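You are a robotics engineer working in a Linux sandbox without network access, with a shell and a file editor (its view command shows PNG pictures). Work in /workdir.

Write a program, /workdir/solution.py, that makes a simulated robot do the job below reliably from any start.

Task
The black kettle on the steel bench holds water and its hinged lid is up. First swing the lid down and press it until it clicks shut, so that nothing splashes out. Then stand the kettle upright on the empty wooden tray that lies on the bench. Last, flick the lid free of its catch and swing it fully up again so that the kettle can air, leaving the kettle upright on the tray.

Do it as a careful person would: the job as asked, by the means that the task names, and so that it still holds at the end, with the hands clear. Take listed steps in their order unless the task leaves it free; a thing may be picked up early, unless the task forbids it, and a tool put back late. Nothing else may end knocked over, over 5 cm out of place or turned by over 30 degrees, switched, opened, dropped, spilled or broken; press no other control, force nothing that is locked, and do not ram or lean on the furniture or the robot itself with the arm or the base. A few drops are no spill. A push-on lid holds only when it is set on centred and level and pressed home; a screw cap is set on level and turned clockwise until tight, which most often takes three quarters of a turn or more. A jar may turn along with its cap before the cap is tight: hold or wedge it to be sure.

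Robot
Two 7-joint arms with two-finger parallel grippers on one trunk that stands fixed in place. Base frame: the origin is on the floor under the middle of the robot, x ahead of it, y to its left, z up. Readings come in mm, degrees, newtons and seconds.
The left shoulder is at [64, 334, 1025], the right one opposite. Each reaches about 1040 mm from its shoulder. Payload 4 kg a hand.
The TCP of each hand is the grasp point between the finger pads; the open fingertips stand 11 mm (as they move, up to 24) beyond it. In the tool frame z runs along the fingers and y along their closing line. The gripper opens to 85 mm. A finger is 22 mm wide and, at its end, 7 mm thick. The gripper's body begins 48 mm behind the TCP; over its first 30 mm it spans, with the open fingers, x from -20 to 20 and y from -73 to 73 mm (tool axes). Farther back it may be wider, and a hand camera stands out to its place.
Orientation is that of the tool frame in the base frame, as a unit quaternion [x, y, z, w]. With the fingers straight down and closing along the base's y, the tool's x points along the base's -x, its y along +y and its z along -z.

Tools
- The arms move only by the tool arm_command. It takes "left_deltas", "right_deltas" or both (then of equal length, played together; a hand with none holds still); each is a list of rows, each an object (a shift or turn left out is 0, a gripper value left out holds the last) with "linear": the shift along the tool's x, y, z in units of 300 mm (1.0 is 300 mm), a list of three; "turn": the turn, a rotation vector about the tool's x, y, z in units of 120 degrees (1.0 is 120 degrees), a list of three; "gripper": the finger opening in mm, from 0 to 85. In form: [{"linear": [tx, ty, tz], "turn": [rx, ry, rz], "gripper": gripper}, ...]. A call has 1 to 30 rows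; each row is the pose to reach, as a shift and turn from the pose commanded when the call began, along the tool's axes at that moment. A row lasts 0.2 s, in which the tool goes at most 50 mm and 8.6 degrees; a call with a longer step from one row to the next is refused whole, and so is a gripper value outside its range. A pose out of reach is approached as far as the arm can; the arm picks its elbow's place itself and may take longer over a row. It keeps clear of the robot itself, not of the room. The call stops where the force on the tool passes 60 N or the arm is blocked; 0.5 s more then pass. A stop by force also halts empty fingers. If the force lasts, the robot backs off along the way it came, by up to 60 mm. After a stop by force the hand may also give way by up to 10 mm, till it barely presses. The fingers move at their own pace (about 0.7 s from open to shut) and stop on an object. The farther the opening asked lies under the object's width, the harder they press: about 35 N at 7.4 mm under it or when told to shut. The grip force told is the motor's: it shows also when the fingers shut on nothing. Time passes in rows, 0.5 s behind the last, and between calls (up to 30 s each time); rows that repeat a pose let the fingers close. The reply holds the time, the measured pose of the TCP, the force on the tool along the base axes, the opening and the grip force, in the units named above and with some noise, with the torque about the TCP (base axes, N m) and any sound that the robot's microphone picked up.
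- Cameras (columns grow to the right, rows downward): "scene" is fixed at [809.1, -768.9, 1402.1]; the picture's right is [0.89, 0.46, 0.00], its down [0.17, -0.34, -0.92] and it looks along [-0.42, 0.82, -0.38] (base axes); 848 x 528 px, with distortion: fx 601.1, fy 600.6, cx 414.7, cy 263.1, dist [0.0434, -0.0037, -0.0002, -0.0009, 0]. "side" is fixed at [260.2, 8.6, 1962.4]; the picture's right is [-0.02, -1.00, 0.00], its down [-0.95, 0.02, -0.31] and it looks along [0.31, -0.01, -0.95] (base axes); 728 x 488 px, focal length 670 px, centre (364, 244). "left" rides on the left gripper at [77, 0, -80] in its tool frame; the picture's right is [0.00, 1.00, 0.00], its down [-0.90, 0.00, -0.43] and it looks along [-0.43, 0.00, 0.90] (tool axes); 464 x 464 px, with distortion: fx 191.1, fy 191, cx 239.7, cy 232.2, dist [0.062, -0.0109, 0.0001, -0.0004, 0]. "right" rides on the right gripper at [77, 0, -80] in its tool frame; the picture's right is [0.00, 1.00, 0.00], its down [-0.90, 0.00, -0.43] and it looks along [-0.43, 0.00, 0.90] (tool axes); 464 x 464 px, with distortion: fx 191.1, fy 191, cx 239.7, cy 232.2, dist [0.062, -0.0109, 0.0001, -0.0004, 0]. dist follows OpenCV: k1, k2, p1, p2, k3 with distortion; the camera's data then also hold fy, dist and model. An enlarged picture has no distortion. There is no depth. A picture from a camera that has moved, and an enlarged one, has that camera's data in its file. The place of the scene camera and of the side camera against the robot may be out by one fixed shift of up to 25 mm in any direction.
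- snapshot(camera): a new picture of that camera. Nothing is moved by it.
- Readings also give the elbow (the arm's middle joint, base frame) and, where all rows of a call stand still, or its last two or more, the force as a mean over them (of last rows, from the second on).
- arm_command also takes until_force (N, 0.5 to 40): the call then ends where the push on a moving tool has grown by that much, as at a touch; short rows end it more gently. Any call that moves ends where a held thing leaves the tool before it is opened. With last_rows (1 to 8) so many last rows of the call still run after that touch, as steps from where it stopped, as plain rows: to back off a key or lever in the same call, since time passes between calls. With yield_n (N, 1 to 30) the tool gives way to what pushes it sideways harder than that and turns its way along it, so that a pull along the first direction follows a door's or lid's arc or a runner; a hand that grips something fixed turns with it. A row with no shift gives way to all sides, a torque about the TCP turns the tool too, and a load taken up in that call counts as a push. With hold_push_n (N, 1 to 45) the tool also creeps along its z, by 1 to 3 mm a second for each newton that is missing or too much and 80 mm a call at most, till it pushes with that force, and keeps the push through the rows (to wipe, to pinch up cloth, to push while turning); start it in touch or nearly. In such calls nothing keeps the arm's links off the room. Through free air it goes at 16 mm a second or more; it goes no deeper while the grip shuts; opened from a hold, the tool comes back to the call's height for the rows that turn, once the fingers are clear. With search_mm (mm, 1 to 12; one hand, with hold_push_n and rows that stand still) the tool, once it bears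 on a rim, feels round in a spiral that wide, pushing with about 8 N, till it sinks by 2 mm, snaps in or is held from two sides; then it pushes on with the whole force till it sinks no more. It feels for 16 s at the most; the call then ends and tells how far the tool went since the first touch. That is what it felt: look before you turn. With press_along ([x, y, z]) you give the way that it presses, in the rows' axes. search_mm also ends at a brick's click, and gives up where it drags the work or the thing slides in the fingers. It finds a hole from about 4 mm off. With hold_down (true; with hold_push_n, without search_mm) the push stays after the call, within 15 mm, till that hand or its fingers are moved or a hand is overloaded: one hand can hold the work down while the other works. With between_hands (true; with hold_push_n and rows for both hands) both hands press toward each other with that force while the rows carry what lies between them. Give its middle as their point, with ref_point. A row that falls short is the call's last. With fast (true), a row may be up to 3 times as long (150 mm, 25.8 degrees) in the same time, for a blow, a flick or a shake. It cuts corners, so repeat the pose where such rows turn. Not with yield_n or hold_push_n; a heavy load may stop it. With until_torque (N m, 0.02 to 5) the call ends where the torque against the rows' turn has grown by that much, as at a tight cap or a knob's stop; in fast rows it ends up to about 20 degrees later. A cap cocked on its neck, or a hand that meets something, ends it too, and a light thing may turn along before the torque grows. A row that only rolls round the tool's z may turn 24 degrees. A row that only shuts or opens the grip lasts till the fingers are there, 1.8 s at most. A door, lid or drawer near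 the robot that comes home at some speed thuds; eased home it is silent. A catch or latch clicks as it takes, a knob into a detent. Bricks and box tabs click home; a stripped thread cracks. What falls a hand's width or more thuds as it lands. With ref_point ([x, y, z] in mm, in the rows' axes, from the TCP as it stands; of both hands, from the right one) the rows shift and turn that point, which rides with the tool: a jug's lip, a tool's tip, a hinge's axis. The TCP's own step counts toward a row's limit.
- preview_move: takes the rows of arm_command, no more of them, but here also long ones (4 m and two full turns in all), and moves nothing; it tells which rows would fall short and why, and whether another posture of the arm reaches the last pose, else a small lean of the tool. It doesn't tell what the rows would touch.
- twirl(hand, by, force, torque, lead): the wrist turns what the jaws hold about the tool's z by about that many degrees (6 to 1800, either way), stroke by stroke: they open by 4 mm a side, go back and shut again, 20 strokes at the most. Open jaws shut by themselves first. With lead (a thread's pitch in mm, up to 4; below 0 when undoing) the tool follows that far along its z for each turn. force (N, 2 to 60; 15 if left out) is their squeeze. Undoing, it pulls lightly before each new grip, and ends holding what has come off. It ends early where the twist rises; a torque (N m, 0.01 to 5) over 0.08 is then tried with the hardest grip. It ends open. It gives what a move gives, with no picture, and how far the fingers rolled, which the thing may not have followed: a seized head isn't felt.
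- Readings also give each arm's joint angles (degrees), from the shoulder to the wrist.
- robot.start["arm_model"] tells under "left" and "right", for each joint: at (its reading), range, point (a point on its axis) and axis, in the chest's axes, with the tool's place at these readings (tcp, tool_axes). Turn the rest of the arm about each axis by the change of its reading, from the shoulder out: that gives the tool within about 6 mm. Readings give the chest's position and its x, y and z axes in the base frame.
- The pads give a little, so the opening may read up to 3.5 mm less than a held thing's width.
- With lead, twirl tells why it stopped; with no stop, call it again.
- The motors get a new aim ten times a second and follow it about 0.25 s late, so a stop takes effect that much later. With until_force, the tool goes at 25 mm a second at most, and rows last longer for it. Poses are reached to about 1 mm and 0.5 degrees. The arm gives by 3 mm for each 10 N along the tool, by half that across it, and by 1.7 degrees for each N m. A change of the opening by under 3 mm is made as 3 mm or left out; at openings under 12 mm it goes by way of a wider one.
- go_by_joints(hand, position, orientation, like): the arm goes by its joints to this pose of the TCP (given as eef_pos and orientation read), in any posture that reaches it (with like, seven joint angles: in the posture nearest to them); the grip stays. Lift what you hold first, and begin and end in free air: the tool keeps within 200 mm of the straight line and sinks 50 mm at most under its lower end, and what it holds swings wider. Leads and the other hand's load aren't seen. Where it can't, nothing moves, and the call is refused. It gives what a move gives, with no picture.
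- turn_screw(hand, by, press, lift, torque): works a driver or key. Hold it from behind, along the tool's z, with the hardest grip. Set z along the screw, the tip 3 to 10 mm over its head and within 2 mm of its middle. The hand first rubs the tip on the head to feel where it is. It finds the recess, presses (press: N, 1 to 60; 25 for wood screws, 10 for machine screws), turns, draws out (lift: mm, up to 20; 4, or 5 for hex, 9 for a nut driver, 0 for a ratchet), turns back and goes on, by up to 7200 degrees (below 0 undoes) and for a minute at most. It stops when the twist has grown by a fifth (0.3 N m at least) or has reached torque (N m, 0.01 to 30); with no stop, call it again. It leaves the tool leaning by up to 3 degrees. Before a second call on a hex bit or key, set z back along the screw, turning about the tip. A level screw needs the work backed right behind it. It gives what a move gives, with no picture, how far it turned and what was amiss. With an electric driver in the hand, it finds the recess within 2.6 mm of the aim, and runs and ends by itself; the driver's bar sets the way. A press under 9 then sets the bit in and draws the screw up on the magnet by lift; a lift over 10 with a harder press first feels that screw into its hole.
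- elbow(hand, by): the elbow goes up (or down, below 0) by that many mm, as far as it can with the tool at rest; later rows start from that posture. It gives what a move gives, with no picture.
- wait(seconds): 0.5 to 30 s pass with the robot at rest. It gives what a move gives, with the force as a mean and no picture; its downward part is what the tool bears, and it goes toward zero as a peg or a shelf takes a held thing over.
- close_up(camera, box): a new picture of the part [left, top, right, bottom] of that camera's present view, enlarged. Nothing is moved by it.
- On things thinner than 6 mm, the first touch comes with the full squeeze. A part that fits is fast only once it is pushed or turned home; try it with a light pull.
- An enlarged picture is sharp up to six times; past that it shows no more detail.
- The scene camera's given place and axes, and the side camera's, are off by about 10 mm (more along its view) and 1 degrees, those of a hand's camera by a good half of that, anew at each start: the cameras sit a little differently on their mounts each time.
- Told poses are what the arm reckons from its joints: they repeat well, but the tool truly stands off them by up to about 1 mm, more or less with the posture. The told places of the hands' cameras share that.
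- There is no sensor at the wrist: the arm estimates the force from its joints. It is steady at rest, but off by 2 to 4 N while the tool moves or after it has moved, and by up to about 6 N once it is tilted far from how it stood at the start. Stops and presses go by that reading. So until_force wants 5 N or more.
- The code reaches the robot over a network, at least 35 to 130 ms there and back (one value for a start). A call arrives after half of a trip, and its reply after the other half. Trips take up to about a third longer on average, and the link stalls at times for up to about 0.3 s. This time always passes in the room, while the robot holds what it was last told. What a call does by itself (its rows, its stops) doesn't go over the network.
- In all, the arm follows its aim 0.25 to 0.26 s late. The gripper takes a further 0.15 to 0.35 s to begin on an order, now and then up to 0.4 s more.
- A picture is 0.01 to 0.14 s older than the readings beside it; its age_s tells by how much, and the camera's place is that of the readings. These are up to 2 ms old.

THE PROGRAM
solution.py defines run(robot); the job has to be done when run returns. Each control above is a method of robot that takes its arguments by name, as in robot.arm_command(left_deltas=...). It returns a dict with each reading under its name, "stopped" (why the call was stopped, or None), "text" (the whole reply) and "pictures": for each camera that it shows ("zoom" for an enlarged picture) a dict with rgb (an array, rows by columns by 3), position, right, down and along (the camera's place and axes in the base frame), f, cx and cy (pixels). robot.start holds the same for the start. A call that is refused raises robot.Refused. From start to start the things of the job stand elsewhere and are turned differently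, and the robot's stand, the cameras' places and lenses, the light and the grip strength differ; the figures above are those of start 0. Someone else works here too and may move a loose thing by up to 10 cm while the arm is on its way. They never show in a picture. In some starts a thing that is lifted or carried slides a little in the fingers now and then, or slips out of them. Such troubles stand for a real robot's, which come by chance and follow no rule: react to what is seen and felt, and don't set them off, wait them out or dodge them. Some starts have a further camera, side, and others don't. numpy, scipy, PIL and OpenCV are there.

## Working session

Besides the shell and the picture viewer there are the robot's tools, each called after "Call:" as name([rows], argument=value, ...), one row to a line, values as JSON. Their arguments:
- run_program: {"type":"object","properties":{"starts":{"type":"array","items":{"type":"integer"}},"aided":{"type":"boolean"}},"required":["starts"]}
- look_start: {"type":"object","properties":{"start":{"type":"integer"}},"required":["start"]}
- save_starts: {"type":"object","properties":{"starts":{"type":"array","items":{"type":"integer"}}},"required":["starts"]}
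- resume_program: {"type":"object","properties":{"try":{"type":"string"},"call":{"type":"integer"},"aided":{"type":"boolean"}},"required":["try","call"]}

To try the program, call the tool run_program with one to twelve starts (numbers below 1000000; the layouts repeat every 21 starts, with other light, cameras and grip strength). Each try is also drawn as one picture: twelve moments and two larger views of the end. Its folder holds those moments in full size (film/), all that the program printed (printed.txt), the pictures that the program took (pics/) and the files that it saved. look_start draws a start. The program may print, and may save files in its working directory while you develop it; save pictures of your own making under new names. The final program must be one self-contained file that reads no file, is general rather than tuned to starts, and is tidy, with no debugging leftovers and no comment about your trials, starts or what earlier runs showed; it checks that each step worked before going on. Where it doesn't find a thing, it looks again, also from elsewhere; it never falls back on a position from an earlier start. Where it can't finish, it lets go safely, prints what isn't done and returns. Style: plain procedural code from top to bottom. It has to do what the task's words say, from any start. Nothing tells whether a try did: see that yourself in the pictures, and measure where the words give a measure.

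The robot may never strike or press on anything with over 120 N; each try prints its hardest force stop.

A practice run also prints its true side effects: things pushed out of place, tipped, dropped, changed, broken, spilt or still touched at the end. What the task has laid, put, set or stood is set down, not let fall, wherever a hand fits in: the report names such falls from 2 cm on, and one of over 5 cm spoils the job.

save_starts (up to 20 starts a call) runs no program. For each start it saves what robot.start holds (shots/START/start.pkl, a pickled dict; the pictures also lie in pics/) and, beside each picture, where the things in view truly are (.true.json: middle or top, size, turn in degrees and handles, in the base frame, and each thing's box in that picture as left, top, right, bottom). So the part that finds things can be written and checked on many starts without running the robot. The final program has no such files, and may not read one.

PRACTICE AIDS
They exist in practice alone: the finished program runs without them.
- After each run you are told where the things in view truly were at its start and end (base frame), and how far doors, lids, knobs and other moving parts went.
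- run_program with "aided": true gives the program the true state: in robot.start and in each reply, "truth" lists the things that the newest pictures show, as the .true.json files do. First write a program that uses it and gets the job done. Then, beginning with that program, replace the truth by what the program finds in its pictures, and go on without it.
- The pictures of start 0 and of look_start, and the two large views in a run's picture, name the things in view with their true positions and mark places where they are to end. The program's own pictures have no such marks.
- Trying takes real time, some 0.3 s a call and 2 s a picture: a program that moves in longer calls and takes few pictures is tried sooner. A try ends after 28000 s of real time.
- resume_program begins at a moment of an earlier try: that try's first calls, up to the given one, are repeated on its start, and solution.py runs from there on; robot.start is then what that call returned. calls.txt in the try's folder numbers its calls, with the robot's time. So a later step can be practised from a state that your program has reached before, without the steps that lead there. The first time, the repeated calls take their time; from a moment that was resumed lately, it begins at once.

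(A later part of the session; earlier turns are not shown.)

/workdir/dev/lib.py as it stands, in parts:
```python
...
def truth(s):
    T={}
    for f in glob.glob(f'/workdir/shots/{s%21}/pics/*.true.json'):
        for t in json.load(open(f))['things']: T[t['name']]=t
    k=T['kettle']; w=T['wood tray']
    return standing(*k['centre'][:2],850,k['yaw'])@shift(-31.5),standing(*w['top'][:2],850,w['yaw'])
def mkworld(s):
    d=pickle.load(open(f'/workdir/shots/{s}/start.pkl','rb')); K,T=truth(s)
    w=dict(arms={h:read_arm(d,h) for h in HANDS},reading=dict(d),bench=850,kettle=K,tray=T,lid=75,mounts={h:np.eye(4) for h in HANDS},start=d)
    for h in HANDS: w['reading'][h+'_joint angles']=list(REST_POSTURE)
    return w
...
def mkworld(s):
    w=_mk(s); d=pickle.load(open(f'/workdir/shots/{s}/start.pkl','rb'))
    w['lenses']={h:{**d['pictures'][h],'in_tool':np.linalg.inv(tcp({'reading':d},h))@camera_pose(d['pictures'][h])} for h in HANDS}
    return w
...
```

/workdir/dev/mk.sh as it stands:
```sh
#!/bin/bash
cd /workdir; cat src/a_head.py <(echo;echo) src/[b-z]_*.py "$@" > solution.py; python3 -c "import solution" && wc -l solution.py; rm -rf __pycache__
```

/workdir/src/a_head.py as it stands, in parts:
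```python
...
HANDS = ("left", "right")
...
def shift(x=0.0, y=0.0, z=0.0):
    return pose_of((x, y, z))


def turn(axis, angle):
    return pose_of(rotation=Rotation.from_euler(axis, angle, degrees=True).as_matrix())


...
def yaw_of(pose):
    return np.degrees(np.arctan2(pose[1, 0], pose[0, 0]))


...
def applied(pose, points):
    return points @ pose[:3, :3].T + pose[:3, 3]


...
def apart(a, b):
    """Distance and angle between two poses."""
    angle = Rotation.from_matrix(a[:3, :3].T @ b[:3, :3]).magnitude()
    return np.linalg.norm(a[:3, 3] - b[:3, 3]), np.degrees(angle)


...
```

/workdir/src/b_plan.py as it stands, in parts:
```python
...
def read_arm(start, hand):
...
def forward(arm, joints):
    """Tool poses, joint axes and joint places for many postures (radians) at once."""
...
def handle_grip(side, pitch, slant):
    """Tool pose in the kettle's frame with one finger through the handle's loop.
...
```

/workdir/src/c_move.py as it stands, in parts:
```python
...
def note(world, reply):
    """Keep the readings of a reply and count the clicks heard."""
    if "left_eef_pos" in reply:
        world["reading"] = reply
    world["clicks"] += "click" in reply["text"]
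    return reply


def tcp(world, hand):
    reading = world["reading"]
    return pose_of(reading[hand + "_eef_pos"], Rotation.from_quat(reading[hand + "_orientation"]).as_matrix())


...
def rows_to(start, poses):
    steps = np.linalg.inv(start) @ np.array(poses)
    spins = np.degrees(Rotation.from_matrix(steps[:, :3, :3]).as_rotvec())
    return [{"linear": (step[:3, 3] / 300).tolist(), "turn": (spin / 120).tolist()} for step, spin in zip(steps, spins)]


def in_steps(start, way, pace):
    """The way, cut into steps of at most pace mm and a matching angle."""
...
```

```bash
cd /workdir; cut -c1-200 runs/012_start8/printed.txt | grep -v "stops so far" | sed -n 1,60p; sed -n 60,100p runs/012_start8/calls.txt | tr '\n' ';'
```

```text
  10 find_ b BAD 0.38/2499 h0.40/1017 err [ -0.7 -14.7   0. ] 2.6 tilt 0/0 lid 74.9
  10 find_ r ok 0.78/1365 h0.91/471 err [-11.7 -11.    0. ] -1.0 tilt 0/0 lid 74.9
   >> 27 None ['right hand would fall short: row 13, 14, 15, 16 (row 13: joint 6, 7 at its end (1 is at the shoulder); short by 2.0 mm and 94.0 de']
DEV not ready 0 right
  44 check l ok 0.91/1590 h0.97/537 err [-2.4 -1.   0. ] -0.2 tilt 0/0 lid 74.9
  46 check r ok 0.87/966 h0.91/417 err [-0.5 -0.2  0. ] -0.4 tilt 0/0 lid 74.9
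  48 check r ok 0.95/591 h0.96/282 err [-1.2  0.8  0. ] -0.9 tilt 0/0 lid 74.9
  50 check r ok 0.98/375 h0.96/162 err [-2.2  1.7  0. ] -0.8 tilt 0/0 lid 74.9
DEV knob gap 23.7 7.6
   >> 52 94.6 ['heard: click']
   >> 53 96.7 ["stopped in row 5 (right hand): the force on the tool changed by as much as was asked; the commanded pose now lies on the row's lin"]
  60 check b ok 0.83/2364 h0.88/996 err [-2.5 -0.3  0. ] -0.7 tilt 0/0 lid -0.0
DEV shut True 1 0
  63 tray l True [-2.7  0.1]
DEV carry right -20 3.1 [0. 1. 0.]
  68 check l ok 0.84/1287 h0.92/540 err [-3. -0.  0.] -0.6 tilt 0/0 lid -0.0
  70 check r ok 0.78/855 h0.83/393 err [ 0.1 -0.7  0. ] 0.2 tilt 0/0 lid -0.0
  72 check r ok 0.82/645 h0.89/330 err [-0.6  1.2  0. ] -0.7 tilt 0/0 lid -0.0
  74 check r ok 0.89/450 h0.89/282 err [-0.8  1.1  0. ] -1.2 tilt 0/0 lid -0.0
  79 check r ok 0.84/366 h0.85/213 err [-0.7  1.4 -0.8] 0.0 tilt 1/1 lid -0.0
DEV load 16.0 gap 48.1 True (np.float64(3.326275277741319), np.float64(0.6729985668158981))
  82 check r ok 0.80/369 h0.79/219 err [-0.7  1.4  0.8] -0.4 tilt 1/0 lid -0.0
DEV load 14.7 gap 48.4 True (np.float64(3.1461498176902283), np.float64(1.1640993559264987))
  86 tray l True [-3.6 -0.6]
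DEV tray seen True
  88 check r ok 0.86/366 h0.86/216 err [ 0.1 -1.   0.4] -0.3 tilt 1/1 lid -0.0
DEV load 15.0 gap 48.9 True (np.float64(2.377059646320696), np.float64(0.8638375770087126))
DEV down 12.1
DEV down 6.5
DEV down 3.3
  104 check b ok 0.85/2217 h0.91/846 err [-1.6  0.1  0. ] -0.7 tilt 0/0 lid -0.0
  109 check l ok 0.88/882 h0.97/342 err [-2.5 -0.4  0. ] -0.4 tilt 0/0 lid -0.0
  111 check r ok 0.69/618 h0.95/168 err [-1.1 -0.2  0. ] 0.7 tilt 0/0 lid -0.0
  113 check r ok 0.70/489 h0.93/90 err [-2.   1.5  0. ] 0.8 tilt 0/0 lid -0.0
  115 check r BAD 0.94/204 h1.00/18 err [-2.1  1.3  0. ] 0.5 tilt 0/0 lid -0.0
  122 check b ok 0.86/2214 h0.91/846 err [-1.6 -0.1  0. ] -0.7 tilt 0/0 lid -0.0
  127 check l ok 0.89/876 h0.98/339 err [-2.5 -0.3  0. ] -0.4 tilt 0/0 lid -0.0
  129 check r ok 0.68/621 h0.93/174 err [-1.3  0.4  0. ] 0.7 tilt 0/0 lid -0.0
  131 check r ok 0.70/486 h0.97/93 err [-1.9  1.4  0. ] 0.8 tilt 0/0 lid -0.0
  133 check r BAD 0.86/222 h1.00/18 err [-2.2  1.5  0. ] 0.5 tilt 0/0 lid -0.0
  140 check b ok 0.85/2208 h0.90/843 err [-1.7  0.3  0. ] -0.7 tilt 0/0 lid -0.0
  145 check l ok 0.88/882 h0.97/339 err [-2.5 -0.3  0. ] -0.4 tilt 0/0 lid -0.0
  147 check r ok 0.72/609 h0.94/162 err [-1.4  0.5  0. ] 0.6 tilt 0/0 lid -0.0
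  149 check r ok 0.67/504 h1.00/99 err [-1.8  1.1  0. ] 0.9 tilt 0/0 lid -0.0
  151 check r BAD 0.92/195 h0.00/0 err [-3.1 -0.2  0. ] -3.1 tilt 0/0 lid -0.0
  158 check b ok 0.85/2211 h0.91/843 err [-1.4  0.1  0. ] -0.7 tilt 0/0 lid -0.0
  163 check l ok 0.88/882 h0.96/342 err [-2.5 -0.4  0. ] -0.4 tilt 0/0 lid -0.0
  165 check r ok 0.69/600 h0.94/147 err [-1.2  0.2  0. ] 0.6 tilt 0/0 lid -0.0
  167 check r ok 0.69/495 h0.97/93 err [-1.8  1.5  0. ] 0.9 tilt 0/0 lid -0.0
  169 check r BAD 0.96/201 h0.00/0 err [-3.3  0.1  0. ] -2.6 tilt 0/0 lid -0.0
  176 check b ok 0.82/2223 h0.84/855 err [-1.3  0.2  0. ] -0.8 tilt 0/0 lid -0.0
  181 check l ok 0.88/879 h0.98/342 err [-2.5 -0.3  0. ] -0.3 tilt 0/0 lid -0.0
  183 check r ok 0.70/594 h0.94/150 err [-1.2  0.   0. ] 0.8 tilt 0/0 lid -0.0
  185 check r ok 0.75/498 h1.00/93 err [-2.   1.5  0. ] 0.8 tilt 0/0 lid -0.0
  187 check r BAD 1.00/186 h1.00/6 err [-2.   0.9  0. ] 0.4 tilt 0/0 lid -0.0
  194 check b ok 0.83/2205 h0.89/843 err [-1.3  0.1  0. ] -0.7 tilt 0/0 lid -0.0
Traceback (most recent call last):
60 106.9 s close_up;61 107.2 s close_up;62 107.3 s close_up;63 107.7 s close_up;64 112.0 s go_by_joints;65 113.2 s wait;66 113.3 s preview_move;67 114.5 s arm_command;68 114.6 s close_up;69 116.6 s arm_command;70 116.7 s close_up;71 118.2 s arm_command;72 118.4 s close_up;73 119.7 s arm_command;74 119.8 s close_up;75 121.1 s wait;76 123.0 s arm_command;77 124.9 s arm_command;78 126.1 s wait;79 126.2 s close_up;80 129.3 s arm_command;81 130.5 s wait;82 130.7 s close_up;83 134.7 s arm_command;84 138.3 s go_by_joints;85 139.5 s wait;86 139.6 s close_up;87 140.9 s wait;88 141.0 s close_up;89 142.7 s arm_command;90 145.3 s arm_command;91 146.6 s wait;92 147.6 s arm_command;93 148.8 s wait;94 149.7 s arm_command;95 150.9 s wait;96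 153.5 s arm_command;97 155.0 s arm_command;98 156.8 s arm_command;99 159.6 s go_by_joints;100 160.8 s wait;
```

```bash
cd /workdir; cat > dev/x2.py <<'E'


np.set_printoptions(precision=1,suppress=True,linewidth=200)
def run(robot):
    h='right'
    r=robot.wait(seconds=0.5)
    world={'robot':robot,'reading':r,'clicks':0}
    cmd=tcp(world,h)
    def go(goal):
        nonlocal cmd
        rows=rows_to(cmd,in_steps(cmd,[goal],15))
        r=note(world,robot.arm_command(right_deltas=rows+rows[-1:]*2)); cmd=goal
        e=tcp(world,h)[:3,3]-goal[:3,3]
        print('P',r['t'],r[h+'_eef_pos'],e,r[h+'_ft_force'],r[h+'_moment'],r[h+'_finger_gap'],r[h+'_joint angles'],r['stopped'],'reach' in r['text'])
        if r['stopped']: cmd=tcp(world,h)
        return e[2]>-8 and not r['stopped']
    print(cmd)
    go(shift(z=70)@cmd)
    base=cmd
    for el in (0,-120,200):
        if el: 
            note(world,robot.elbow(hand=h,by=el)); print('elbow',world['reading'][h+'_elbow'])
        go(shift(y=250)@base)
        for i in range(25):
            if not go(shift(y=25)@cmd): break
        go(shift(y=-100)@cmd)
        go(shift(y=100)@base)
E
dev/mk.sh dev/x2.py
```

```text
1106 solution.py
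```

Call:
resume_program(try="012_start8", call=78, aided=true)

```text
start 8: the program ran to its end; ended at 221 s after 42 calls; force stops 0; side effects: kettle is still touched; picture: runs/014_start8/film.png
truly, at the start (base frame, mm): kettle lid middle [560.0, -162.0, 1105.0], turned to 74.9 degrees (shut 0.0, open 82.0); kettle middle [545.0, -160.0, 948.0], turned -9.0 degrees; wood tray top [487.0, 271.0, 856.0], turned -106.0 degrees; kettle switch middle [553.0, -259.0, 872.0], turned to 0.0 degrees (shut 0.0, open 14.0)
truly, at the end (base frame, mm): kettle lid middle [515.0, -62.0, 1155.0], turned to -0.0 degrees (shut 0.0, open 82.0); kettle middle [547.0, -65.0, 1055.0], turned -8.0 degrees; wood tray top [491.0, 268.0, 856.0], turned -106.0 degrees; kettle switch middle [561.0, -163.0, 979.0], turned to 0.0 degrees (shut 0.0, open 14.0); measuring cup middle [876.0, -25.0, 882.0], turned 10.0 degrees; measuring cup middle [886.0, 64.0, 876.0], turned -157.0 degrees; china spoon middle [914.0, 6.0, 859.0], turned 176.0 degrees; right box clip middle [984.0, -74.0, 922.0], turned to 197.0 degrees (shut 0.0, open 198.0); middle bench drawer middle [511.0, -35.0, 724.0], slid to 0.0 (shut 0.0, open 340.0); measuring cup middle [948.0, 84.0, 882.0], turned -60.0 degrees; clip box middle [983.0, 40.0, 900.0], turned -92.0 degrees; label roll middle [989.0, 27.0, 881.0], turned -90.0 degrees; wooden tray middle [491.0, 268.0, 861.0], turned -106.0 degrees; paper-wrapped straw middle [1013.0, -18.0, 857.0], turned 10.0 degrees; paper-wrapped straw middle [1011.0, -4.0, 857.0], turned 10.0 degrees
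truly, parts that move: kettle lid turns from 0 (shut) to 82 (open) degrees: 74.9 at the start, -0 to 74.9 on the way, -0 at the end; kettle switch turns from 0 (shut) to 14 (open) degrees: 0 at the start, 0 to 0 on the way, 0 at the end; middle bench drawer slides from 0 (shut) to 340 (open) mm: 0 at the start, 0 to 0 on the way, 0 at the end; right box clip turns from 0 (shut) to 198 (open) degrees: 197 at the start, 197 to 197 on the way, 197 at the end; left box clip turns from 0 (shut) to 198 (open) degrees: 197 at the start, 197 to 197 on the way, 197 at the end; left bench drawer slides from 0 (shut) to 340 (open) mm: 0 at the start, 0 to 0 on the way, 0 at the end
30.9, 321.2, 1134.9] [-6.7 -1.7 44.6] [4.4, -4.8, -13.0] [-0.44, -1.55, 1.03] 51.2 [9.6, 72.9, -73.2, 61.1, -50.5, 14.7, 83.2] None False
P 182.7 [632.8, 346.5, 1129.7] [-4.8 -1.4 39.4] [3.6, -3.5, -11.0] [-0.59, -1.42, 0.64] 51.5 [13.6, 73.2, -70.7, 56.4, -50.1, 15.6, 80.7] None False
P 184.5 [637.3, 375.8, 992.6] [ -0.3   2.9 -97.7] [2.2, -2.7, -7.0] [-0.26, -0.94, 0.78] 50.4 [18.1, 83.2, -66.9, 50.8, -49.7, 17.6, 76.7] stopped in row 4 (right hand): the arm was blocked; the commanded pose is now the measured one False
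P 187.7 [639.4, 274.5, 992.6] [ 2.1 -1.3  0. ] [3.4, -3.1, -11.6] [-0.56, -1.53, 0.95] 50.4 [3.0, 83.4, -73.6, 68.3, -48.4, 13.7, 83.6] None False
P 194.5 [635.8, -78.8, 1090.0] [-1.8 -1.7 -0.3] [3.7, -3.3, -11.9] [-0.44, -1.4, 0.87] 50.7 [-39.7, 69.8, -71.9, 88.3, -41.0, 40.0, 78.0] None False
elbow [356.8, -403.1, 1314.0]
P 200.8 [636.6, 71.2, 1089.8] [-1.  -1.7 -0.5] [4.3, -4.3, -13.1] [-0.25, -1.6, 0.91] 50.7 [1.0, 48.0, -16.1, 87.7, -97.8, 65.6, 101.3] None False
P 202.2 [637.1, 96.7, 1090.1] [-0.5 -1.2 -0.2] [3.4, -4.1, -12.4] [-0.57, -1.58, 0.78] 50.7 [3.4, 48.6, -16.7, 86.3, -99.2, 63.4, 101.3] None False
P 203.7 [637.1, 121.3, 1089.7] [-0.5 -1.6 -0.6] [4.3, -3.8, -11.9] [-0.47, -1.32, 0.7] 51.2 [5.8, 49.4, -17.3, 84.8, -100.7, 61.1, 101.5] None False
P 205.1 [636.9, 146.6, 1089.4] [-0.7 -1.3 -0.9] [3.6, -5.4, -12.3] [-0.4, -1.71, 0.68] 51.2 [8.9, 50.0, -16.5, 83.1, -102.5, 59.6, 101.4] None False
P 206.7 [637.7, 171.9, 1089.4] [ 0.1 -1.  -0.9] [3.6, -4.1, -12.6] [-0.44, -1.5, 0.6] 51.2 [11.3, 51.0, -16.9, 81.0, -103.7, 57.4, 101.2] None False
P 208.9 [637.2, 196.2, 1089.8] [-0.4 -1.7 -0.5] [4.3, -4.3, -12.5] [-0.18, -1.49, 0.85] 51.2 [13.7, 51.9, -17.3, 78.8, -104.7, 55.2, 100.8] None False
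P 210.3 [637.1, 221.4, 1089.6] [-0.5 -1.5 -0.7] [3.2, -4.1, -12.5] [-0.45, -1.52, 0.62] 51.2 [16.1, 53.1, -17.6, 76.1, -105.4, 52.9, 100.3] None False
P 211.9 [638.0, 246.7, 1089.3] [ 0.4 -1.2 -1. ] [4.4, -3.9, -12.4] [-0.33, -1.49, 1.0] 51.2 [18.6, 54.5, -17.7, 73.1, -105.9, 50.8, 99.5] None False
P 213.3 [638.7, 272.1, 1073.7] [  1.1  -0.8 -16.6] [3.1, -4.5, -11.1] [-0.46, -1.44, 0.84] 51.5 [21.0, 56.9, -17.8, 69.9, -106.1, 48.5, 98.5] None False
P 215.8 [636.1, 173.0, 1092.2] [-1.5  0.1  1.9] [2.6, -3.2, -11.6] [-0.23, -1.44, 0.57] 51.5 [11.2, 50.8, -17.5, 80.9, -103.3, 56.9, 100.5] None False
P 221.0 [635.0, -78.3, 1090.5] [-2.6 -1.2  0.2] [3.4, -3.2, -11.5] [-0.43, -1.43, 0.74] 51.5 [-12.7, 46.6, -11.3, 89.6, -87.9, 79.9, 98.6] None False
```

```bash
cd /workdir; cut -c1-220 runs/014_start8/printed.txt
```

```text
[[   0.6    0.8    0.2  637.6]
 [  -0.1   -0.1    1.  -177.1]
 [   0.8   -0.6   -0.  1020.3]
 [   0.     0.     0.     1. ]]
P 129.3 [637.4, -176.8, 1089.8] [-0.2  0.3 -0.5] [3.1, -3.6, -12.7] [-0.44, -1.57, 0.63] 48.1 [-24.9, 49.6, -15.4, 84.0, -77.7, 85.5, 93.6] None False
P 133.7 [637.4, 72.7, 1090.5] [-0.2 -0.2  0.2] [4.5, -5.1, -11.4] [-0.52, -1.49, 0.75] 48.4 [-2.7, 49.5, -23.1, 86.7, -94.0, 61.6, 100.4] None False
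P 135.9 [636.8, 97.8, 1090.4] [-0.8 -0.1  0.1] [4.1, -4.8, -11.7] [-0.52, -1.51, 0.55] 48.9 [-0.3, 50.1, -23.7, 85.6, -95.6, 59.4, 100.7] None False
P 137.3 [636.9, 122.8, 1091.0] [-0.7 -0.1  0.7] [4.2, -5.2, -12.9] [-0.48, -1.73, 0.8] 48.9 [2.2, 50.8, -24.1, 84.0, -96.9, 57.2, 100.8] None False
P 138.8 [636.9, 148.1, 1091.1] [-0.7  0.2  0.8] [2.8, -4.5, -11.8] [-0.68, -1.62, 0.74] 49.1 [4.8, 51.6, -24.5, 82.3, -98.2, 55.0, 100.9] None False
P 140.2 [636.4, 172.5, 1091.1] [-1.2 -0.4  0.8] [3.1, -3.8, -11.6] [-0.64, -1.41, 0.48] 49.1 [7.3, 52.5, -24.8, 80.4, -99.3, 52.9, 100.9] None False
P 142.4 [637.4, 197.7, 1091.6] [-0.2 -0.2  1.3] [4.4, -4.0, -13.1] [-0.28, -1.61, 0.86] 49.1 [9.9, 53.5, -25.1, 77.8, -100.1, 50.8, 100.4] None False
P 143.9 [636.5, 222.7, 1092.1] [-1.1 -0.2  1.8] [3.9, -3.9, -12.1] [-0.43, -1.55, 0.89] 49.7 [12.3, 54.8, -25.4, 75.4, -101.2, 49.1, 100.4] None False
P 146.2 [636.9, 247.8, 1091.5] [-0.7 -0.1  1.2] [4.2, -3.3, -11.4] [-0.49, -1.42, 0.66] 49.7 [14.9, 56.1, -25.5, 72.5, -101.7, 47.0, 99.7] None False
P 148.3 [636.8, 272.6, 1091.1] [-0.8 -0.3  0.8] [3.6, -4.0, -13.1] [-0.36, -1.51, 0.58] 49.9 [17.5, 57.4, -25.5, 69.3, -101.8, 45.0, 98.6] None False
P 150.3 [638.8, 298.3, 976.9] [   1.2    0.4 -113.4] [4.8, -5.5, -11.1] [-0.42, -1.53, 0.67] 49.9 [20.5, 67.4, -24.8, 65.2, -101.3, 43.3, 96.4] stopped in row 4 (right hand): the arm was blocked; the commanded pose is no
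P 152.7 [639.7, 199.7, 1020.4] [ 0.9  1.4 43.5] [3.1, -4.1, -12.6] [-0.51, -1.69, 0.75] 50.4 [10.2, 59.3, -24.7, 78.0, -100.3, 50.6, 101.5] None False
P 158.6 [631.9, -78.2, 1127.5] [-5.7 -1.1 37.2] [3.6, -4.8, -11.3] [-0.55, -1.48, 0.72] 50.4 [-18.7, 45.5, -21.6, 88.5, -84.2, 75.6, 97.5] None False
elbow [348.1, -583.0, 1200.1]
P 165.2 [632.3, 71.3, 1130.3] [-5.3 -1.6 40. ] [2.9, -3.9, -13.0] [-0.3, -1.53, 0.53] 50.7 [-23.6, 69.0, -76.0, 86.1, -50.8, 25.6, 85.8] None False
P 166.7 [631.3, 96.3, 1130.7] [-6.3 -1.6 40.4] [5.2, -4.8, -11.2] [-0.46, -1.37, 0.91] 50.7 [-20.6, 69.7, -76.7, 85.0, -51.3, 23.2, 86.5] None False
P 168.1 [631.4, 121.6, 1131.3] [-6.2 -1.3 41. ] [3.1, -4.6, -12.0] [-0.4, -1.47, 0.64] 50.7 [-17.5, 70.3, -77.2, 83.5, -51.6, 21.0, 87.0] None False
P 169.7 [631.9, 146.5, 1131.6] [-5.7 -1.4 41.3] [3.6, -5.0, -12.0] [-0.22, -1.38, 0.67] 50.7 [-14.4, 70.9, -77.5, 81.7, -51.8, 19.2, 87.3] None False
P 171.1 [631.5, 171.6, 1132.1] [-6.1 -1.3 41.8] [4.1, -4.0, -11.7] [-0.33, -1.48, 0.81] 50.7 [-11.2, 71.5, -77.7, 79.7, -51.8, 17.5, 87.5] None False
P 172.5 [631.7, 196.6, 1132.2] [-5.9 -1.3 41.9] [3.4, -3.6, -11.8] [-0.4, -1.43, 0.65] 51.2 [-7.9, 72.0, -77.7, 77.3, -51.8, 16.2, 87.4] None False
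P 174.0 [631.4, 221.6, 1132.3] [-6.2 -1.3 42. ] [4.6, -4.6, -12.0] [-0.48, -1.56, 1.02] 51.2 [-4.6, 72.4, -77.5, 74.8, -51.6, 15.2, 87.2] None False
P 175.4 [631.4, 246.7, 1133.3] [-6.2 -1.2 43. ] [3.1, -4.8, -13.0] [-0.29, -1.34, 0.63] 51.2 [-1.1, 72.7, -77.0, 71.8, -51.4, 14.5, 86.7] None False
P 177.6 [631.6, 271.6, 1133.4] [-6.  -1.3 43.1] [3.3, -4.7, -12.4] [-0.39, -1.43, 0.52] 51.2 [2.3, 72.9, -76.2, 68.6, -51.1, 14.1, 86.0] None False
P 179.0 [631.4, 296.0, 1134.9] [-6.2 -1.9 44.6] [3.4, -4.8, -12.2] [-0.44, -1.31, 0.58] 51.2 [5.9, 72.8, -74.7, 65.0, -50.9, 14.4, 84.5] None False
P 180.5 [630.9, 321.2, 1134.9] [-6.7 -1.7 44.6] [4.4, -4.8, -13.0] [-0.44, -1.55, 1.03] 51.2 [9.6, 72.9, -73.2, 61.1, -50.5, 14.7, 83.2] None False
P 182.7 [632.8, 346.5, 1129.7] [-4.8 -1.4 39.4] [3.6, -3.5, -11.0] [-0.59, -1.42, 0.64] 51.5 [13.6, 73.2, -70.7, 56.4, -50.1, 15.6, 80.7] None False
P 184.5 [637.3, 375.8, 992.6] [ -0.3   2.9 -97.7] [2.2, -2.7, -7.0] [-0.26, -0.94, 0.78] 50.4 [18.1, 83.2, -66.9, 50.8, -49.7, 17.6, 76.7] stopped in row 4 (right hand): the arm was blocked; the commanded pose is now the
P 187.7 [639.4, 274.5, 992.6] [ 2.1 -1.3  0. ] [3.4, -3.1, -11.6] [-0.56, -1.53, 0.95] 50.4 [3.0, 83.4, -73.6, 68.3, -48.4, 13.7, 83.6] None False
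P 194.5 [635.8, -78.8, 1090.0] [-1.8 -1.7 -0.3] [3.7, -3.3, -11.9] [-0.44, -1.4, 0.87] 50.7 [-39.7, 69.8, -71.9, 88.3, -41.0, 40.0, 78.0] None False
elbow [356.8, -403.1, 1314.0]
P 200.8 [636.6, 71.2, 1089.8] [-1.  -1.7 -0.5] [4.3, -4.3, -13.1] [-0.25, -1.6, 0.91] 50.7 [1.0, 48.0, -16.1, 87.7, -97.8, 65.6, 101.3] None False
P 202.2 [637.1, 96.7, 1090.1] [-0.5 -1.2 -0.2] [3.4, -4.1, -12.4] [-0.57, -1.58, 0.78] 50.7 [3.4, 48.6, -16.7, 86.3, -99.2, 63.4, 101.3] None False
P 203.7 [637.1, 121.3, 1089.7] [-0.5 -1.6 -0.6] [4.3, -3.8, -11.9] [-0.47, -1.32, 0.7] 51.2 [5.8, 49.4, -17.3, 84.8, -100.7, 61.1, 101.5] None False
P 205.1 [636.9, 146.6, 1089.4] [-0.7 -1.3 -0.9] [3.6, -5.4, -12.3] [-0.4, -1.71, 0.68] 51.2 [8.9, 50.0, -16.5, 83.1, -102.5, 59.6, 101.4] None False
P 206.7 [637.7, 171.9, 1089.4] [ 0.1 -1.  -0.9] [3.6, -4.1, -12.6] [-0.44, -1.5, 0.6] 51.2 [11.3, 51.0, -16.9, 81.0, -103.7, 57.4, 101.2] None False
P 208.9 [637.2, 196.2, 1089.8] [-0.4 -1.7 -0.5] [4.3, -4.3, -12.5] [-0.18, -1.49, 0.85] 51.2 [13.7, 51.9, -17.3, 78.8, -104.7, 55.2, 100.8] None False
P 210.3 [637.1, 221.4, 1089.6] [-0.5 -1.5 -0.7] [3.2, -4.1, -12.5] [-0.45, -1.52, 0.62] 51.2 [16.1, 53.1, -17.6, 76.1, -105.4, 52.9, 100.3] None False
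P 211.9 [638.0, 246.7, 1089.3] [ 0.4 -1.2 -1. ] [4.4, -3.9, -12.4] [-0.33, -1.49, 1.0] 51.2 [18.6, 54.5, -17.7, 73.1, -105.9, 50.8, 99.5] None False
P 213.3 [638.7, 272.1, 1073.7] [  1.1  -0.8 -16.6] [3.1, -4.5, -11.1] [-0.46, -1.44, 0.84] 51.5 [21.0, 56.9, -17.8, 69.9, -106.1, 48.5, 98.5] None False
P 215.8 [636.1, 173.0, 1092.2] [-1.5  0.1  1.9] [2.6, -3.2, -11.6] [-0.23, -1.44, 0.57] 51.5 [11.2, 50.8, -17.5, 80.9, -103.3, 56.9, 100.5] None False
P 221.0 [635.0, -78.3, 1090.5] [-2.6 -1.2  0.2] [3.4, -3.2, -11.5] [-0.43, -1.43, 0.74] 51.5 [-12.7, 46.6, -11.3, 89.6, -87.9, 79.9, 98.6] None False
```

```bash
cd /workdir; cat > dev/q2.py <<'E'
exec(open('/workdir/dev/lib.py').read())
def torques(arm,J,load,com):
    T,ax,pl=forward(arm,np.radians(J)); S,E,W=pl[:,1],pl[:,3],pl[:,5]; P=T[:,:3,3]
    ms=[(2.33,S+(E-S)*0.5,2),(1.61,E+(W-E)*0.5,4),(2.38,W+(P-W)*0.48,6),(load/9.81,(T@np.r_[com,1])[:,:3],7)]
    out=np.zeros((len(J),7)); 
    for m,c,n in ms:
        for i in range(n): out[:,i]+=(np.cross((c-pl[:,i])/1000,[0,0,-9.81*m])*ax[:,i]).sum(1)
    return out
w=mkworld(8); arm=w['arms']['right']
com=applied(np.linalg.inv(handle_grip(1,0,0)),np.array([5,0,80.]))
J=np.array([[-24.9, 49.6, -15.4, 84.0, -77.7, 85.5, 93.6],[14.9, 56.1, -25.5, 72.5, -101.7, 47.0, 99.7],[17.5, 57.4, -25.5, 69.3, -101.8, 45.0, 98.6],[20.5, 58.9, -24.8, 65.2, -101.3, 43.3, 96.4],[20.5, 67.4, -24.8, 65.2, -101.3, 43.3, 96.4],[9.6, 72.9, -73.2, 61.1, -50.5, 14.7, 83.2],[13.6, 73.2, -70.7, 56.4, -50.1, 15.6, 80.7],[18.6, 54.5, -17.7, 73.1, -105.9, 50.8, 99.5],[21.0, 55.7, -17.8, 69.9, -106.1, 48.5, 98.5]])
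print(torques(arm,J,15.5,com))
w=mkworld(0); arm=w['arms']['left']
com=applied(np.linalg.inv(handle_grip(-1,0,0)),np.array([5,0,80.]))
J=np.array([[38.9, 55.9, -13.0, 100.8, -21.3, -70.1, -16.5]])
print(torques(arm,J,15.5,com),torques(arm,J,13,com),torques(arm,J,0,com))
for s in range(21):
    K,T=truth(s); w=mkworld(s); print(s,K[:2,3],round(yaw_of(K)),T[:2,3],round(yaw_of(T)),w['arms']['right']['points'][1],
      'reach R/L kettle',[round(np.linalg.norm(K[:2,3]-w['arms'][h]['points'][1][:2])) for h in HANDS[::-1]],'tray',[round(np.linalg.norm(T[:2,3]-w['arms'][h]['points'][1][:2])) for h in HANDS[::-1]])
E
python3 dev/q2.py
```

```text
[[ 0.  27.4  9.2  8.1  6.3 -5.5  1.9]
 [ 0.  35.4 12.4 14.8  5.3 -6.2  1.9]
 [ 0.  36.5 12.4 15.2  5.3 -6.1  1.9]
 [ 0.  37.8 12.2 15.8  5.4 -5.9  1.9]
 [ 0.  38.3 13.2 13.8  4.8 -6.6  1.9]
 [ 0.  35.3 20.   8.4  3.6 -3.9  1.8]
 [ 0.  37.1 19.2  8.9  3.8 -3.6  1.8]
 [ 0.  36.2 10.6 15.2  5.5 -6.1  1.8]
 [ 0.  37.2 10.6 15.8  5.5 -5.9  1.8]]
[[ 0.  37.   3.2 14.1 -1.9  7.8  1.8]] [[ 0.  35.   2.9 13.  -1.8  7.1  1.5]] [[ 0.  24.7  1.5  7.1 -1.   3.3  0. ]]
0 [ 599.7 -267.6] 61 [555. 243.] 88 [  64.6 -332.3 1024.8] reach R/L kettle [539, 806] tray [756, 500]
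1 [ 561.9 -303.7] 77 [676. 215.] -99 [  65.2 -329.7 1024.9] reach R/L kettle [497, 809] tray [818, 624]
2 [ 633.5 -212.6] 177 [587. 151.] 22 [  64.  -333.5 1024.9] reach R/L kettle [582, 790] tray [713, 555]
3 [ 623.2 -147. ] -143 [536.  80.] -179 [  65.2 -330.3 1024.9] reach R/L kettle [587, 739] tray [624, 537]
4 [ 626.6 -146.4] -104 [590. 172.] -21 [  62.4 -334.5 1024.6] reach R/L kettle [595, 741] tray [731, 551]
5 [ 639.  -244.1] -101 [632. 157.] 67 [  65.1 -330.4 1024.6] reach R/L kettle [580, 815] tray [748, 595]
6 [ 572.5 -113.2] -39 [524. 306.] -17 [  62.5 -334.6 1024.8] reach R/L kettle [556, 678] tray [790, 462]
7 [ 757.1 -286.2] -125 [632. 230.] -51 [  65.2 -331.7 1024.7] reach R/L kettle [693, 930] tray [798, 578]
8 [ 513.9 -155.1] -9 [487. 271.] -106 [  65.4 -329.7 1024.7] reach R/L kettle [481, 666] tray [734, 429]
9 [ 592.9 -149.4] -34 [678. 358.] -77 [  64.  -333.7 1024.9] reach R/L kettle [560, 717] tray [925, 615]
10 [ 621.7 -249.2] -71 [575. 195.] -10 [  65.2 -328.8 1024.8] reach R/L kettle [562, 807] tray [731, 530]
11 [ 553.4 -254.2] -20 [502. 160.] 0 [  65.2 -330.7 1024.9] reach R/L kettle [494, 765] tray [657, 471]
12 [ 500.2 -367.4] 94 [693. 292.] -173 [  54.9 -331.5 1024.9] reach R/L kettle [447, 826] tray [892, 639]
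13 [ 736.8 -159.6] -75 [676. 251.] 106 [  65.2 -330.3 1024.8] reach R/L kettle [693, 835] tray [843, 618]
14 [ 614.8 -274.1] 73 [601. 182.] 46 [  65.3 -331.6 1024.8] reach R/L kettle [552, 820] tray [742, 558]
15 [ 609.5 -149.6] 177 [656. 236.] -90 [  64.8 -332.3 1024.8] reach R/L kettle [574, 730] tray [820, 601]
16 [ 690.7 -290.7] -84 [574. 262.] -103 [  65.4 -330.4 1024.8] reach R/L kettle [627, 885] tray [781, 516]
17 [ 749.4 -312.7] 175 [688. 119.] 76 [  65.2 -331.2 1024.8] reach R/L kettle [684, 942] tray [768, 660]
18 [ 749.8 -257.5] -129 [561. 162.] -100 [  65.4 -328.9 1024.8] reach R/L kettle [688, 905] tray [698, 526]
19 [ 643.3 -302. ] 72 [606. 210.] -6 [  65.3 -330.2 1024.8] reach R/L kettle [579, 861] tray [764, 557]
20 [ 533.4 -287.2] 165 [696. 356.] 179 [  57.5 -334.7 1025.1] reach R/L kettle [478, 779] tray [941, 633]
```

```bash
cd /workdir; cat > dev/q3.py <<'E'
exec(open('/workdir/dev/lib.py').read())
import matplotlib
E
python3 dev/q3.py 2>&1 | tail -1; cat > dev/q3.py <<'E'
exec(open('/workdir/dev/lib.py').read())
for s in range(21):
    T={}
    for ss in (s,s+21):
      for f in glob.glob(f'/workdir/shots/{ss}/pics/*.true.json'):
        for t in json.load(open(f))['things']: T[t['name']+str(t.get('centre'))]=t
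    K,TT=truth(s)
    d=[(t['name'],t['centre'][:2],t.get('yaw')) for t in T.values() if 'drawer' in t['name'] and 'middle' in t['name']]
    o=sorted([(t['centre'][0],t['centre'][1],t['name'],t.get('size')) for t in T.values() if 'centre' in t and t['centre'][2]>845 and 'kettle' not in t['name'] and 'tray' not in t['name']])[:2]
    print(s,d,K[:2,3],TT[:2,3],o)
E
python3 dev/q3.py
```

```text
ModuleNotFoundError: No module named 'matplotlib'
0 [] [ 599.7 -267.6] [555. 243.] []
1 [] [ 561.9 -303.7] [676. 215.] []
2 [] [ 633.5 -212.6] [587. 151.] []
3 [] [ 623.2 -147. ] [536.  80.] []
4 [] [ 626.6 -146.4] [590. 172.] []
5 [] [ 639.  -244.1] [632. 157.] []
6 [] [ 572.5 -113.2] [524. 306.] []
7 [] [ 757.1 -286.2] [632. 230.] []
8 [] [ 513.9 -155.1] [487. 271.] []
9 [] [ 592.9 -149.4] [678. 358.] []
10 [] [ 621.7 -249.2] [575. 195.] []
11 [] [ 553.4 -254.2] [502. 160.] []
12 [] [ 500.2 -367.4] [693. 292.] []
13 [] [ 736.8 -159.6] [676. 251.] []
14 [] [ 614.8 -274.1] [601. 182.] []
15 [] [ 609.5 -149.6] [656. 236.] []
16 [] [ 690.7 -290.7] [574. 262.] []
17 [] [ 749.4 -312.7] [688. 119.] []
18 [] [ 749.8 -257.5] [561. 162.] []
19 [] [ 643.3 -302. ] [606. 210.] []
20 [] [ 533.4 -287.2] [696. 356.] []
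```

```bash
cd /workdir; ls shots/0/pics; python3 - <<'E'
import json,glob
for f in glob.glob('/workdir/shots/0/pics/*.true.json'):
    print(f,[(t['name']) for t in json.load(open(f))['things']])
E
python3 - <<'E'
import cv2,glob,numpy as np,json,pickle
ims=[]
for s in range(40):
    d=pickle.load(open(f'/workdir/shots/{s}/start.pkl','rb'))
    if 'side' in d['pictures']:
        p=d['pictures']['side']
        xs,ys=np.meshgrid(np.arange(1100,250,-3.),np.arange(650,-650,-3.),indexing='ij')
        P=np.stack([xs,ys,0*xs+850],-1)-p['position']
        z=P@np.array(p['along']); u=P@np.array(p['right'])/z*p['f']+p['cx']; v=P@np.array(p['down'])/z*p['f']+p['cy']
        im=cv2.remap(p['rgb'],u.astype(np.float32),v.astype(np.float32),1)
        for x in (400,500,600,700,800): cv2.line(im,(0,(1100-x)//3),(500,(1100-x)//3),(255,0,0) if x==400 else (90,90,255),1)
        cv2.line(im,(650//3,0),(650//3,300),(90,90,255),1)
        cv2.putText(im,f'{s} L{s%21}',(5,15),0,0.5,(255,255,0),1)
        ims.append((s%21,im))
seen={}
for l,im in ims: seen.setdefault(l,im)
ims=[seen[k] for k in sorted(seen)]
print(sorted(seen))
ims+=[0*ims[0]]*(-len(ims)%4)
cv2.imwrite('/workdir/pics/z.png',np.vstack([np.hstack(ims[i:i+4]) for i in range(0,len(ims),4)])[...,::-1])
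E
```

```text
000_left.json
000_left.png
000_left.true.json
000_right.json
000_right.png
000_right.true.json
000_scene.json
000_scene.png
000_scene.true.json
000_side.json
000_side.png
000_side.true.json
/workdir/shots/0/pics/000_side.true.json ['kettle lid', 'kettle', 'wood tray']
/workdir/shots/0/pics/000_scene.true.json ['kettle lid', 'kettle', 'wood tray']
/workdir/shots/0/pics/000_right.true.json ['kettle lid', 'kettle', 'wood tray']
/workdir/shots/0/pics/000_left.true.json ['kettle lid', 'kettle', 'wood tray']
[0, 1, 2, 3, 4, 5, 6, 7, 8, 9, 10, 11, 12, 13, 14, 15, 16, 17, 18, 19, 20]
```

View /workdir/pics/z.png

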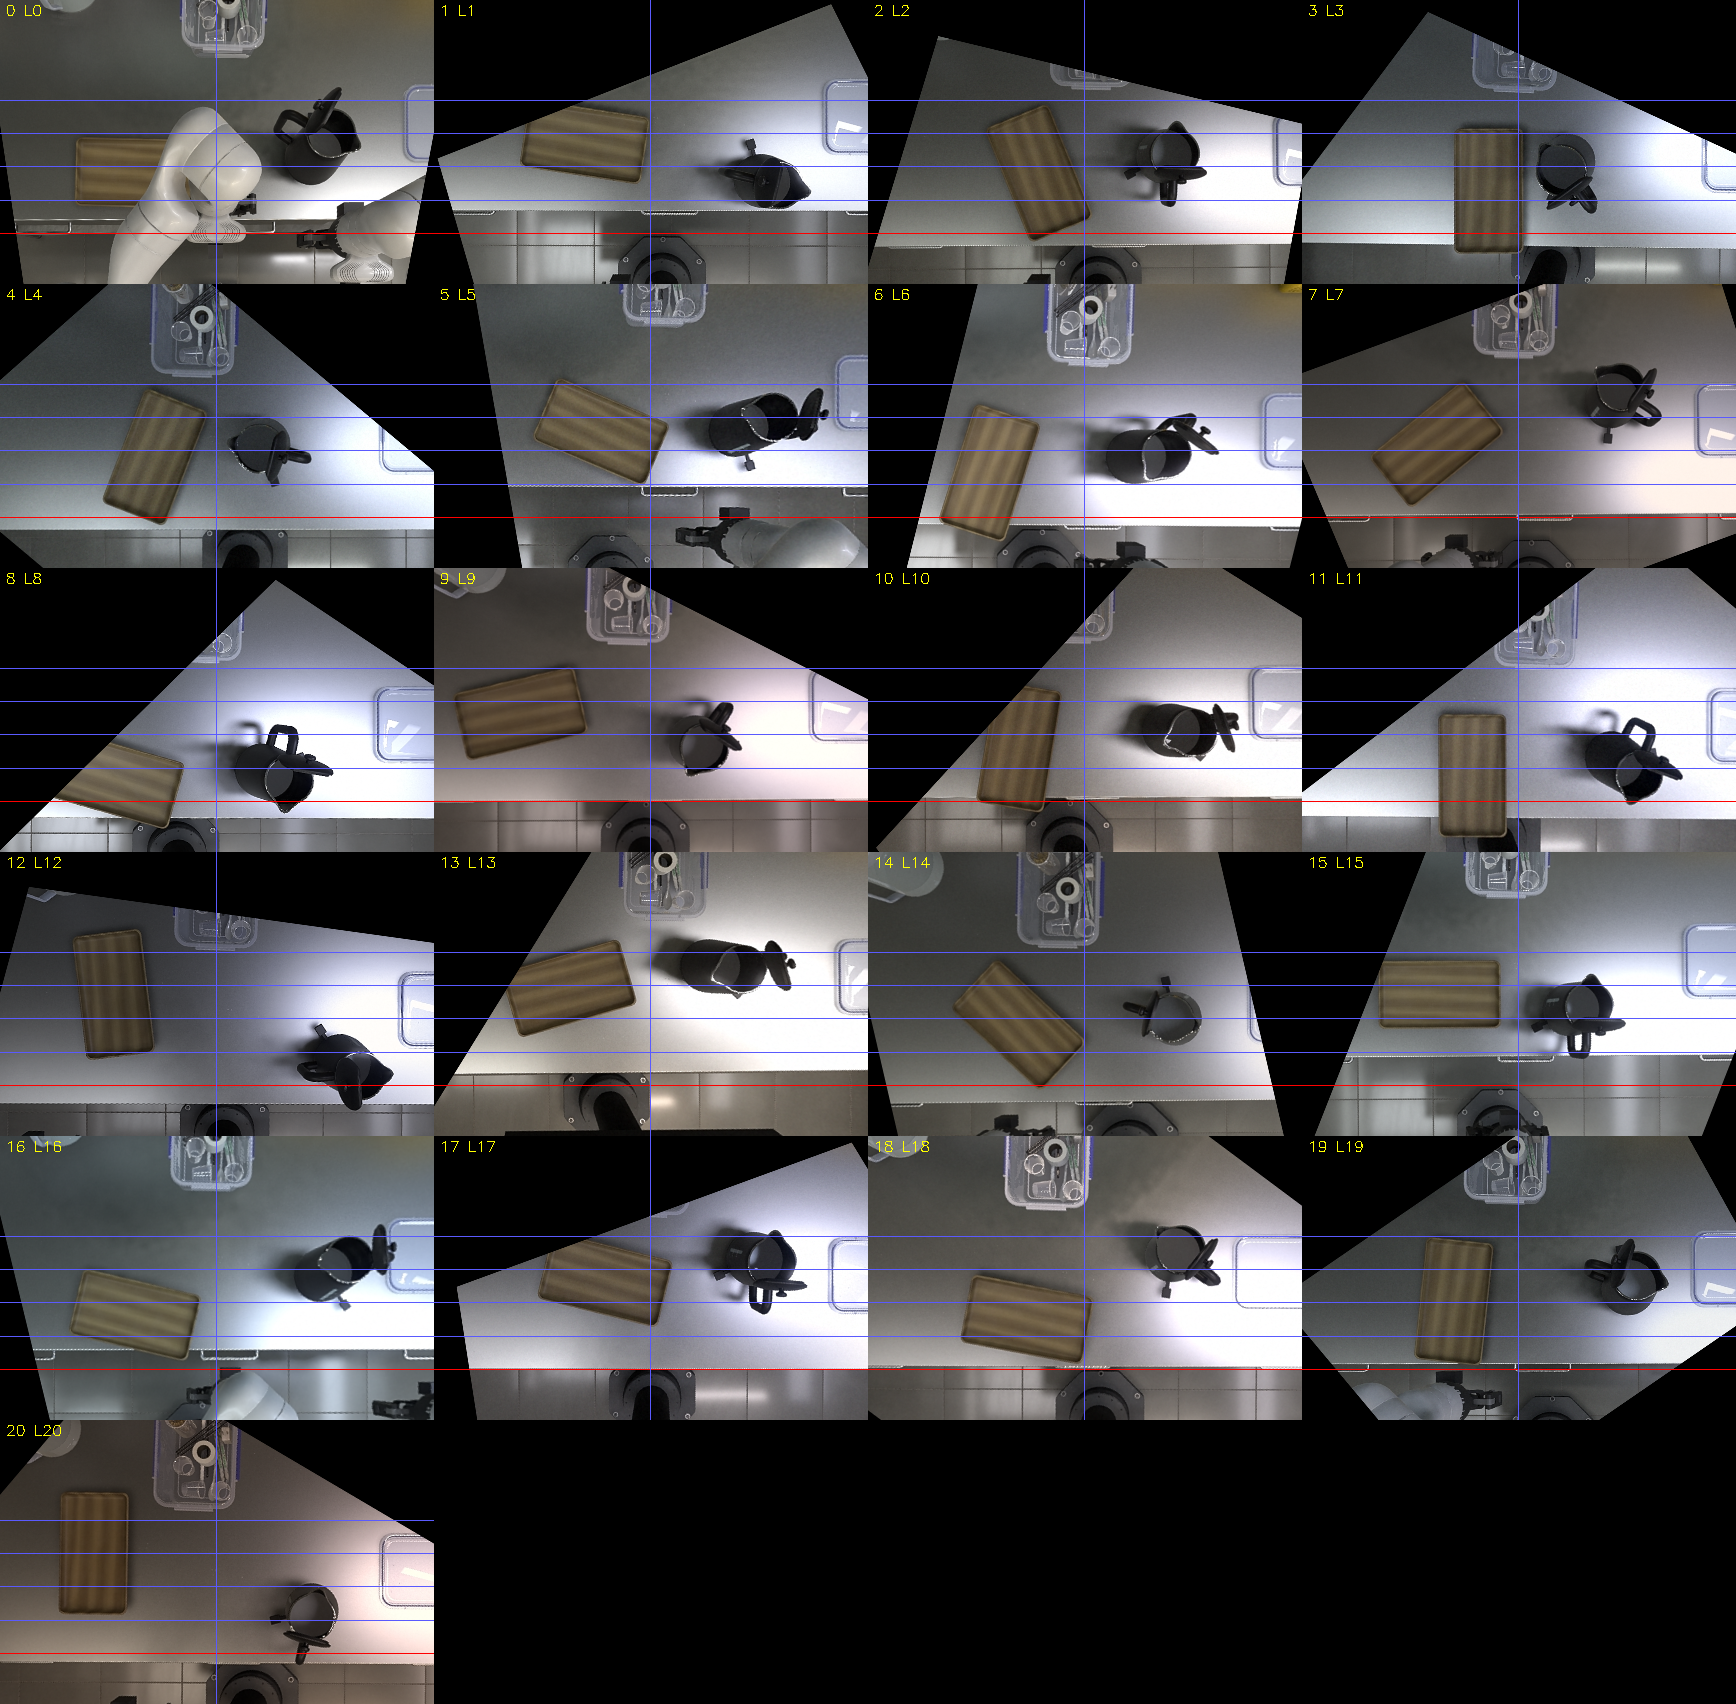

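```bash
cd /workdir; cat > dev/x2.py <<'E'


np.set_printoptions(precision=1,suppress=True,linewidth=200)
import pickle
def torques(arm,J,load,com):
    T,ax,pl=forward(arm,np.radians(J)); S,E,W=pl[:,1],pl[:,3],pl[:,5]; P=T[:,:3,3]
    ms=[(2.33,S+(E-S)*0.5,2),(1.61,E+(W-E)*0.5,4),(2.38,W+(P-W)*0.48,6),(load/9.81,(T@np.r_[com,1])[:,:3],7)]
    out=np.zeros((len(J),7)); 
    for m,c,n in ms:
        for i in range(n): out[:,i]+=(np.cross((c-pl[:,i])/1000,[0,0,-9.81*m])*ax[:,i]).sum(1)
    return out
def run(robot):
    h='right'
    arm=read_arm(pickle.load(open('/workdir/shots/8/start.pkl','rb')),h) if 'arm_model' not in robot.start else read_arm(robot.start,h)
    com=applied(np.linalg.inv(handle_grip(1,0,0)),np.array([5,0,80.]))
    r=robot.wait(seconds=0.5)
    world={'robot':robot,'reading':r,'clicks':0}
    cmd=tcp(world,h)
    def go(goal):
        nonlocal cmd
        rows=rows_to(cmd,in_steps(cmd,[goal],20))
        r=note(world,robot.arm_command(right_deltas=rows+rows[-1:]*2)); cmd=goal
        e=tcp(world,h)[:3,3]-goal[:3,3]
        print('P',r[h+'_eef_pos'],e,round(apart(goal,tcp(world,h))[1],1),r[h+'_finger_gap'],r[h+'_joint angles'],torques(arm,np.array([r[h+'_joint angles']]),15.5,com)[0],r['stopped'],'reach' in r['text'])
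        if r['stopped']: cmd=tcp(world,h)
        return e[2]>-8 and not r['stopped']
    go(shift(z=70)@cmd)
    for i in range(8):
        p=cmd[:3,3]
        go(shift(*p)@shift(2,-8,0)@turn('z',-11)@shift(*-p)@cmd)
        go(shift(z=-30)@cmd); go(shift(z=30)@cmd)
E
dev/mk.sh dev/x2.py
```

```text
1110 solution.py
```

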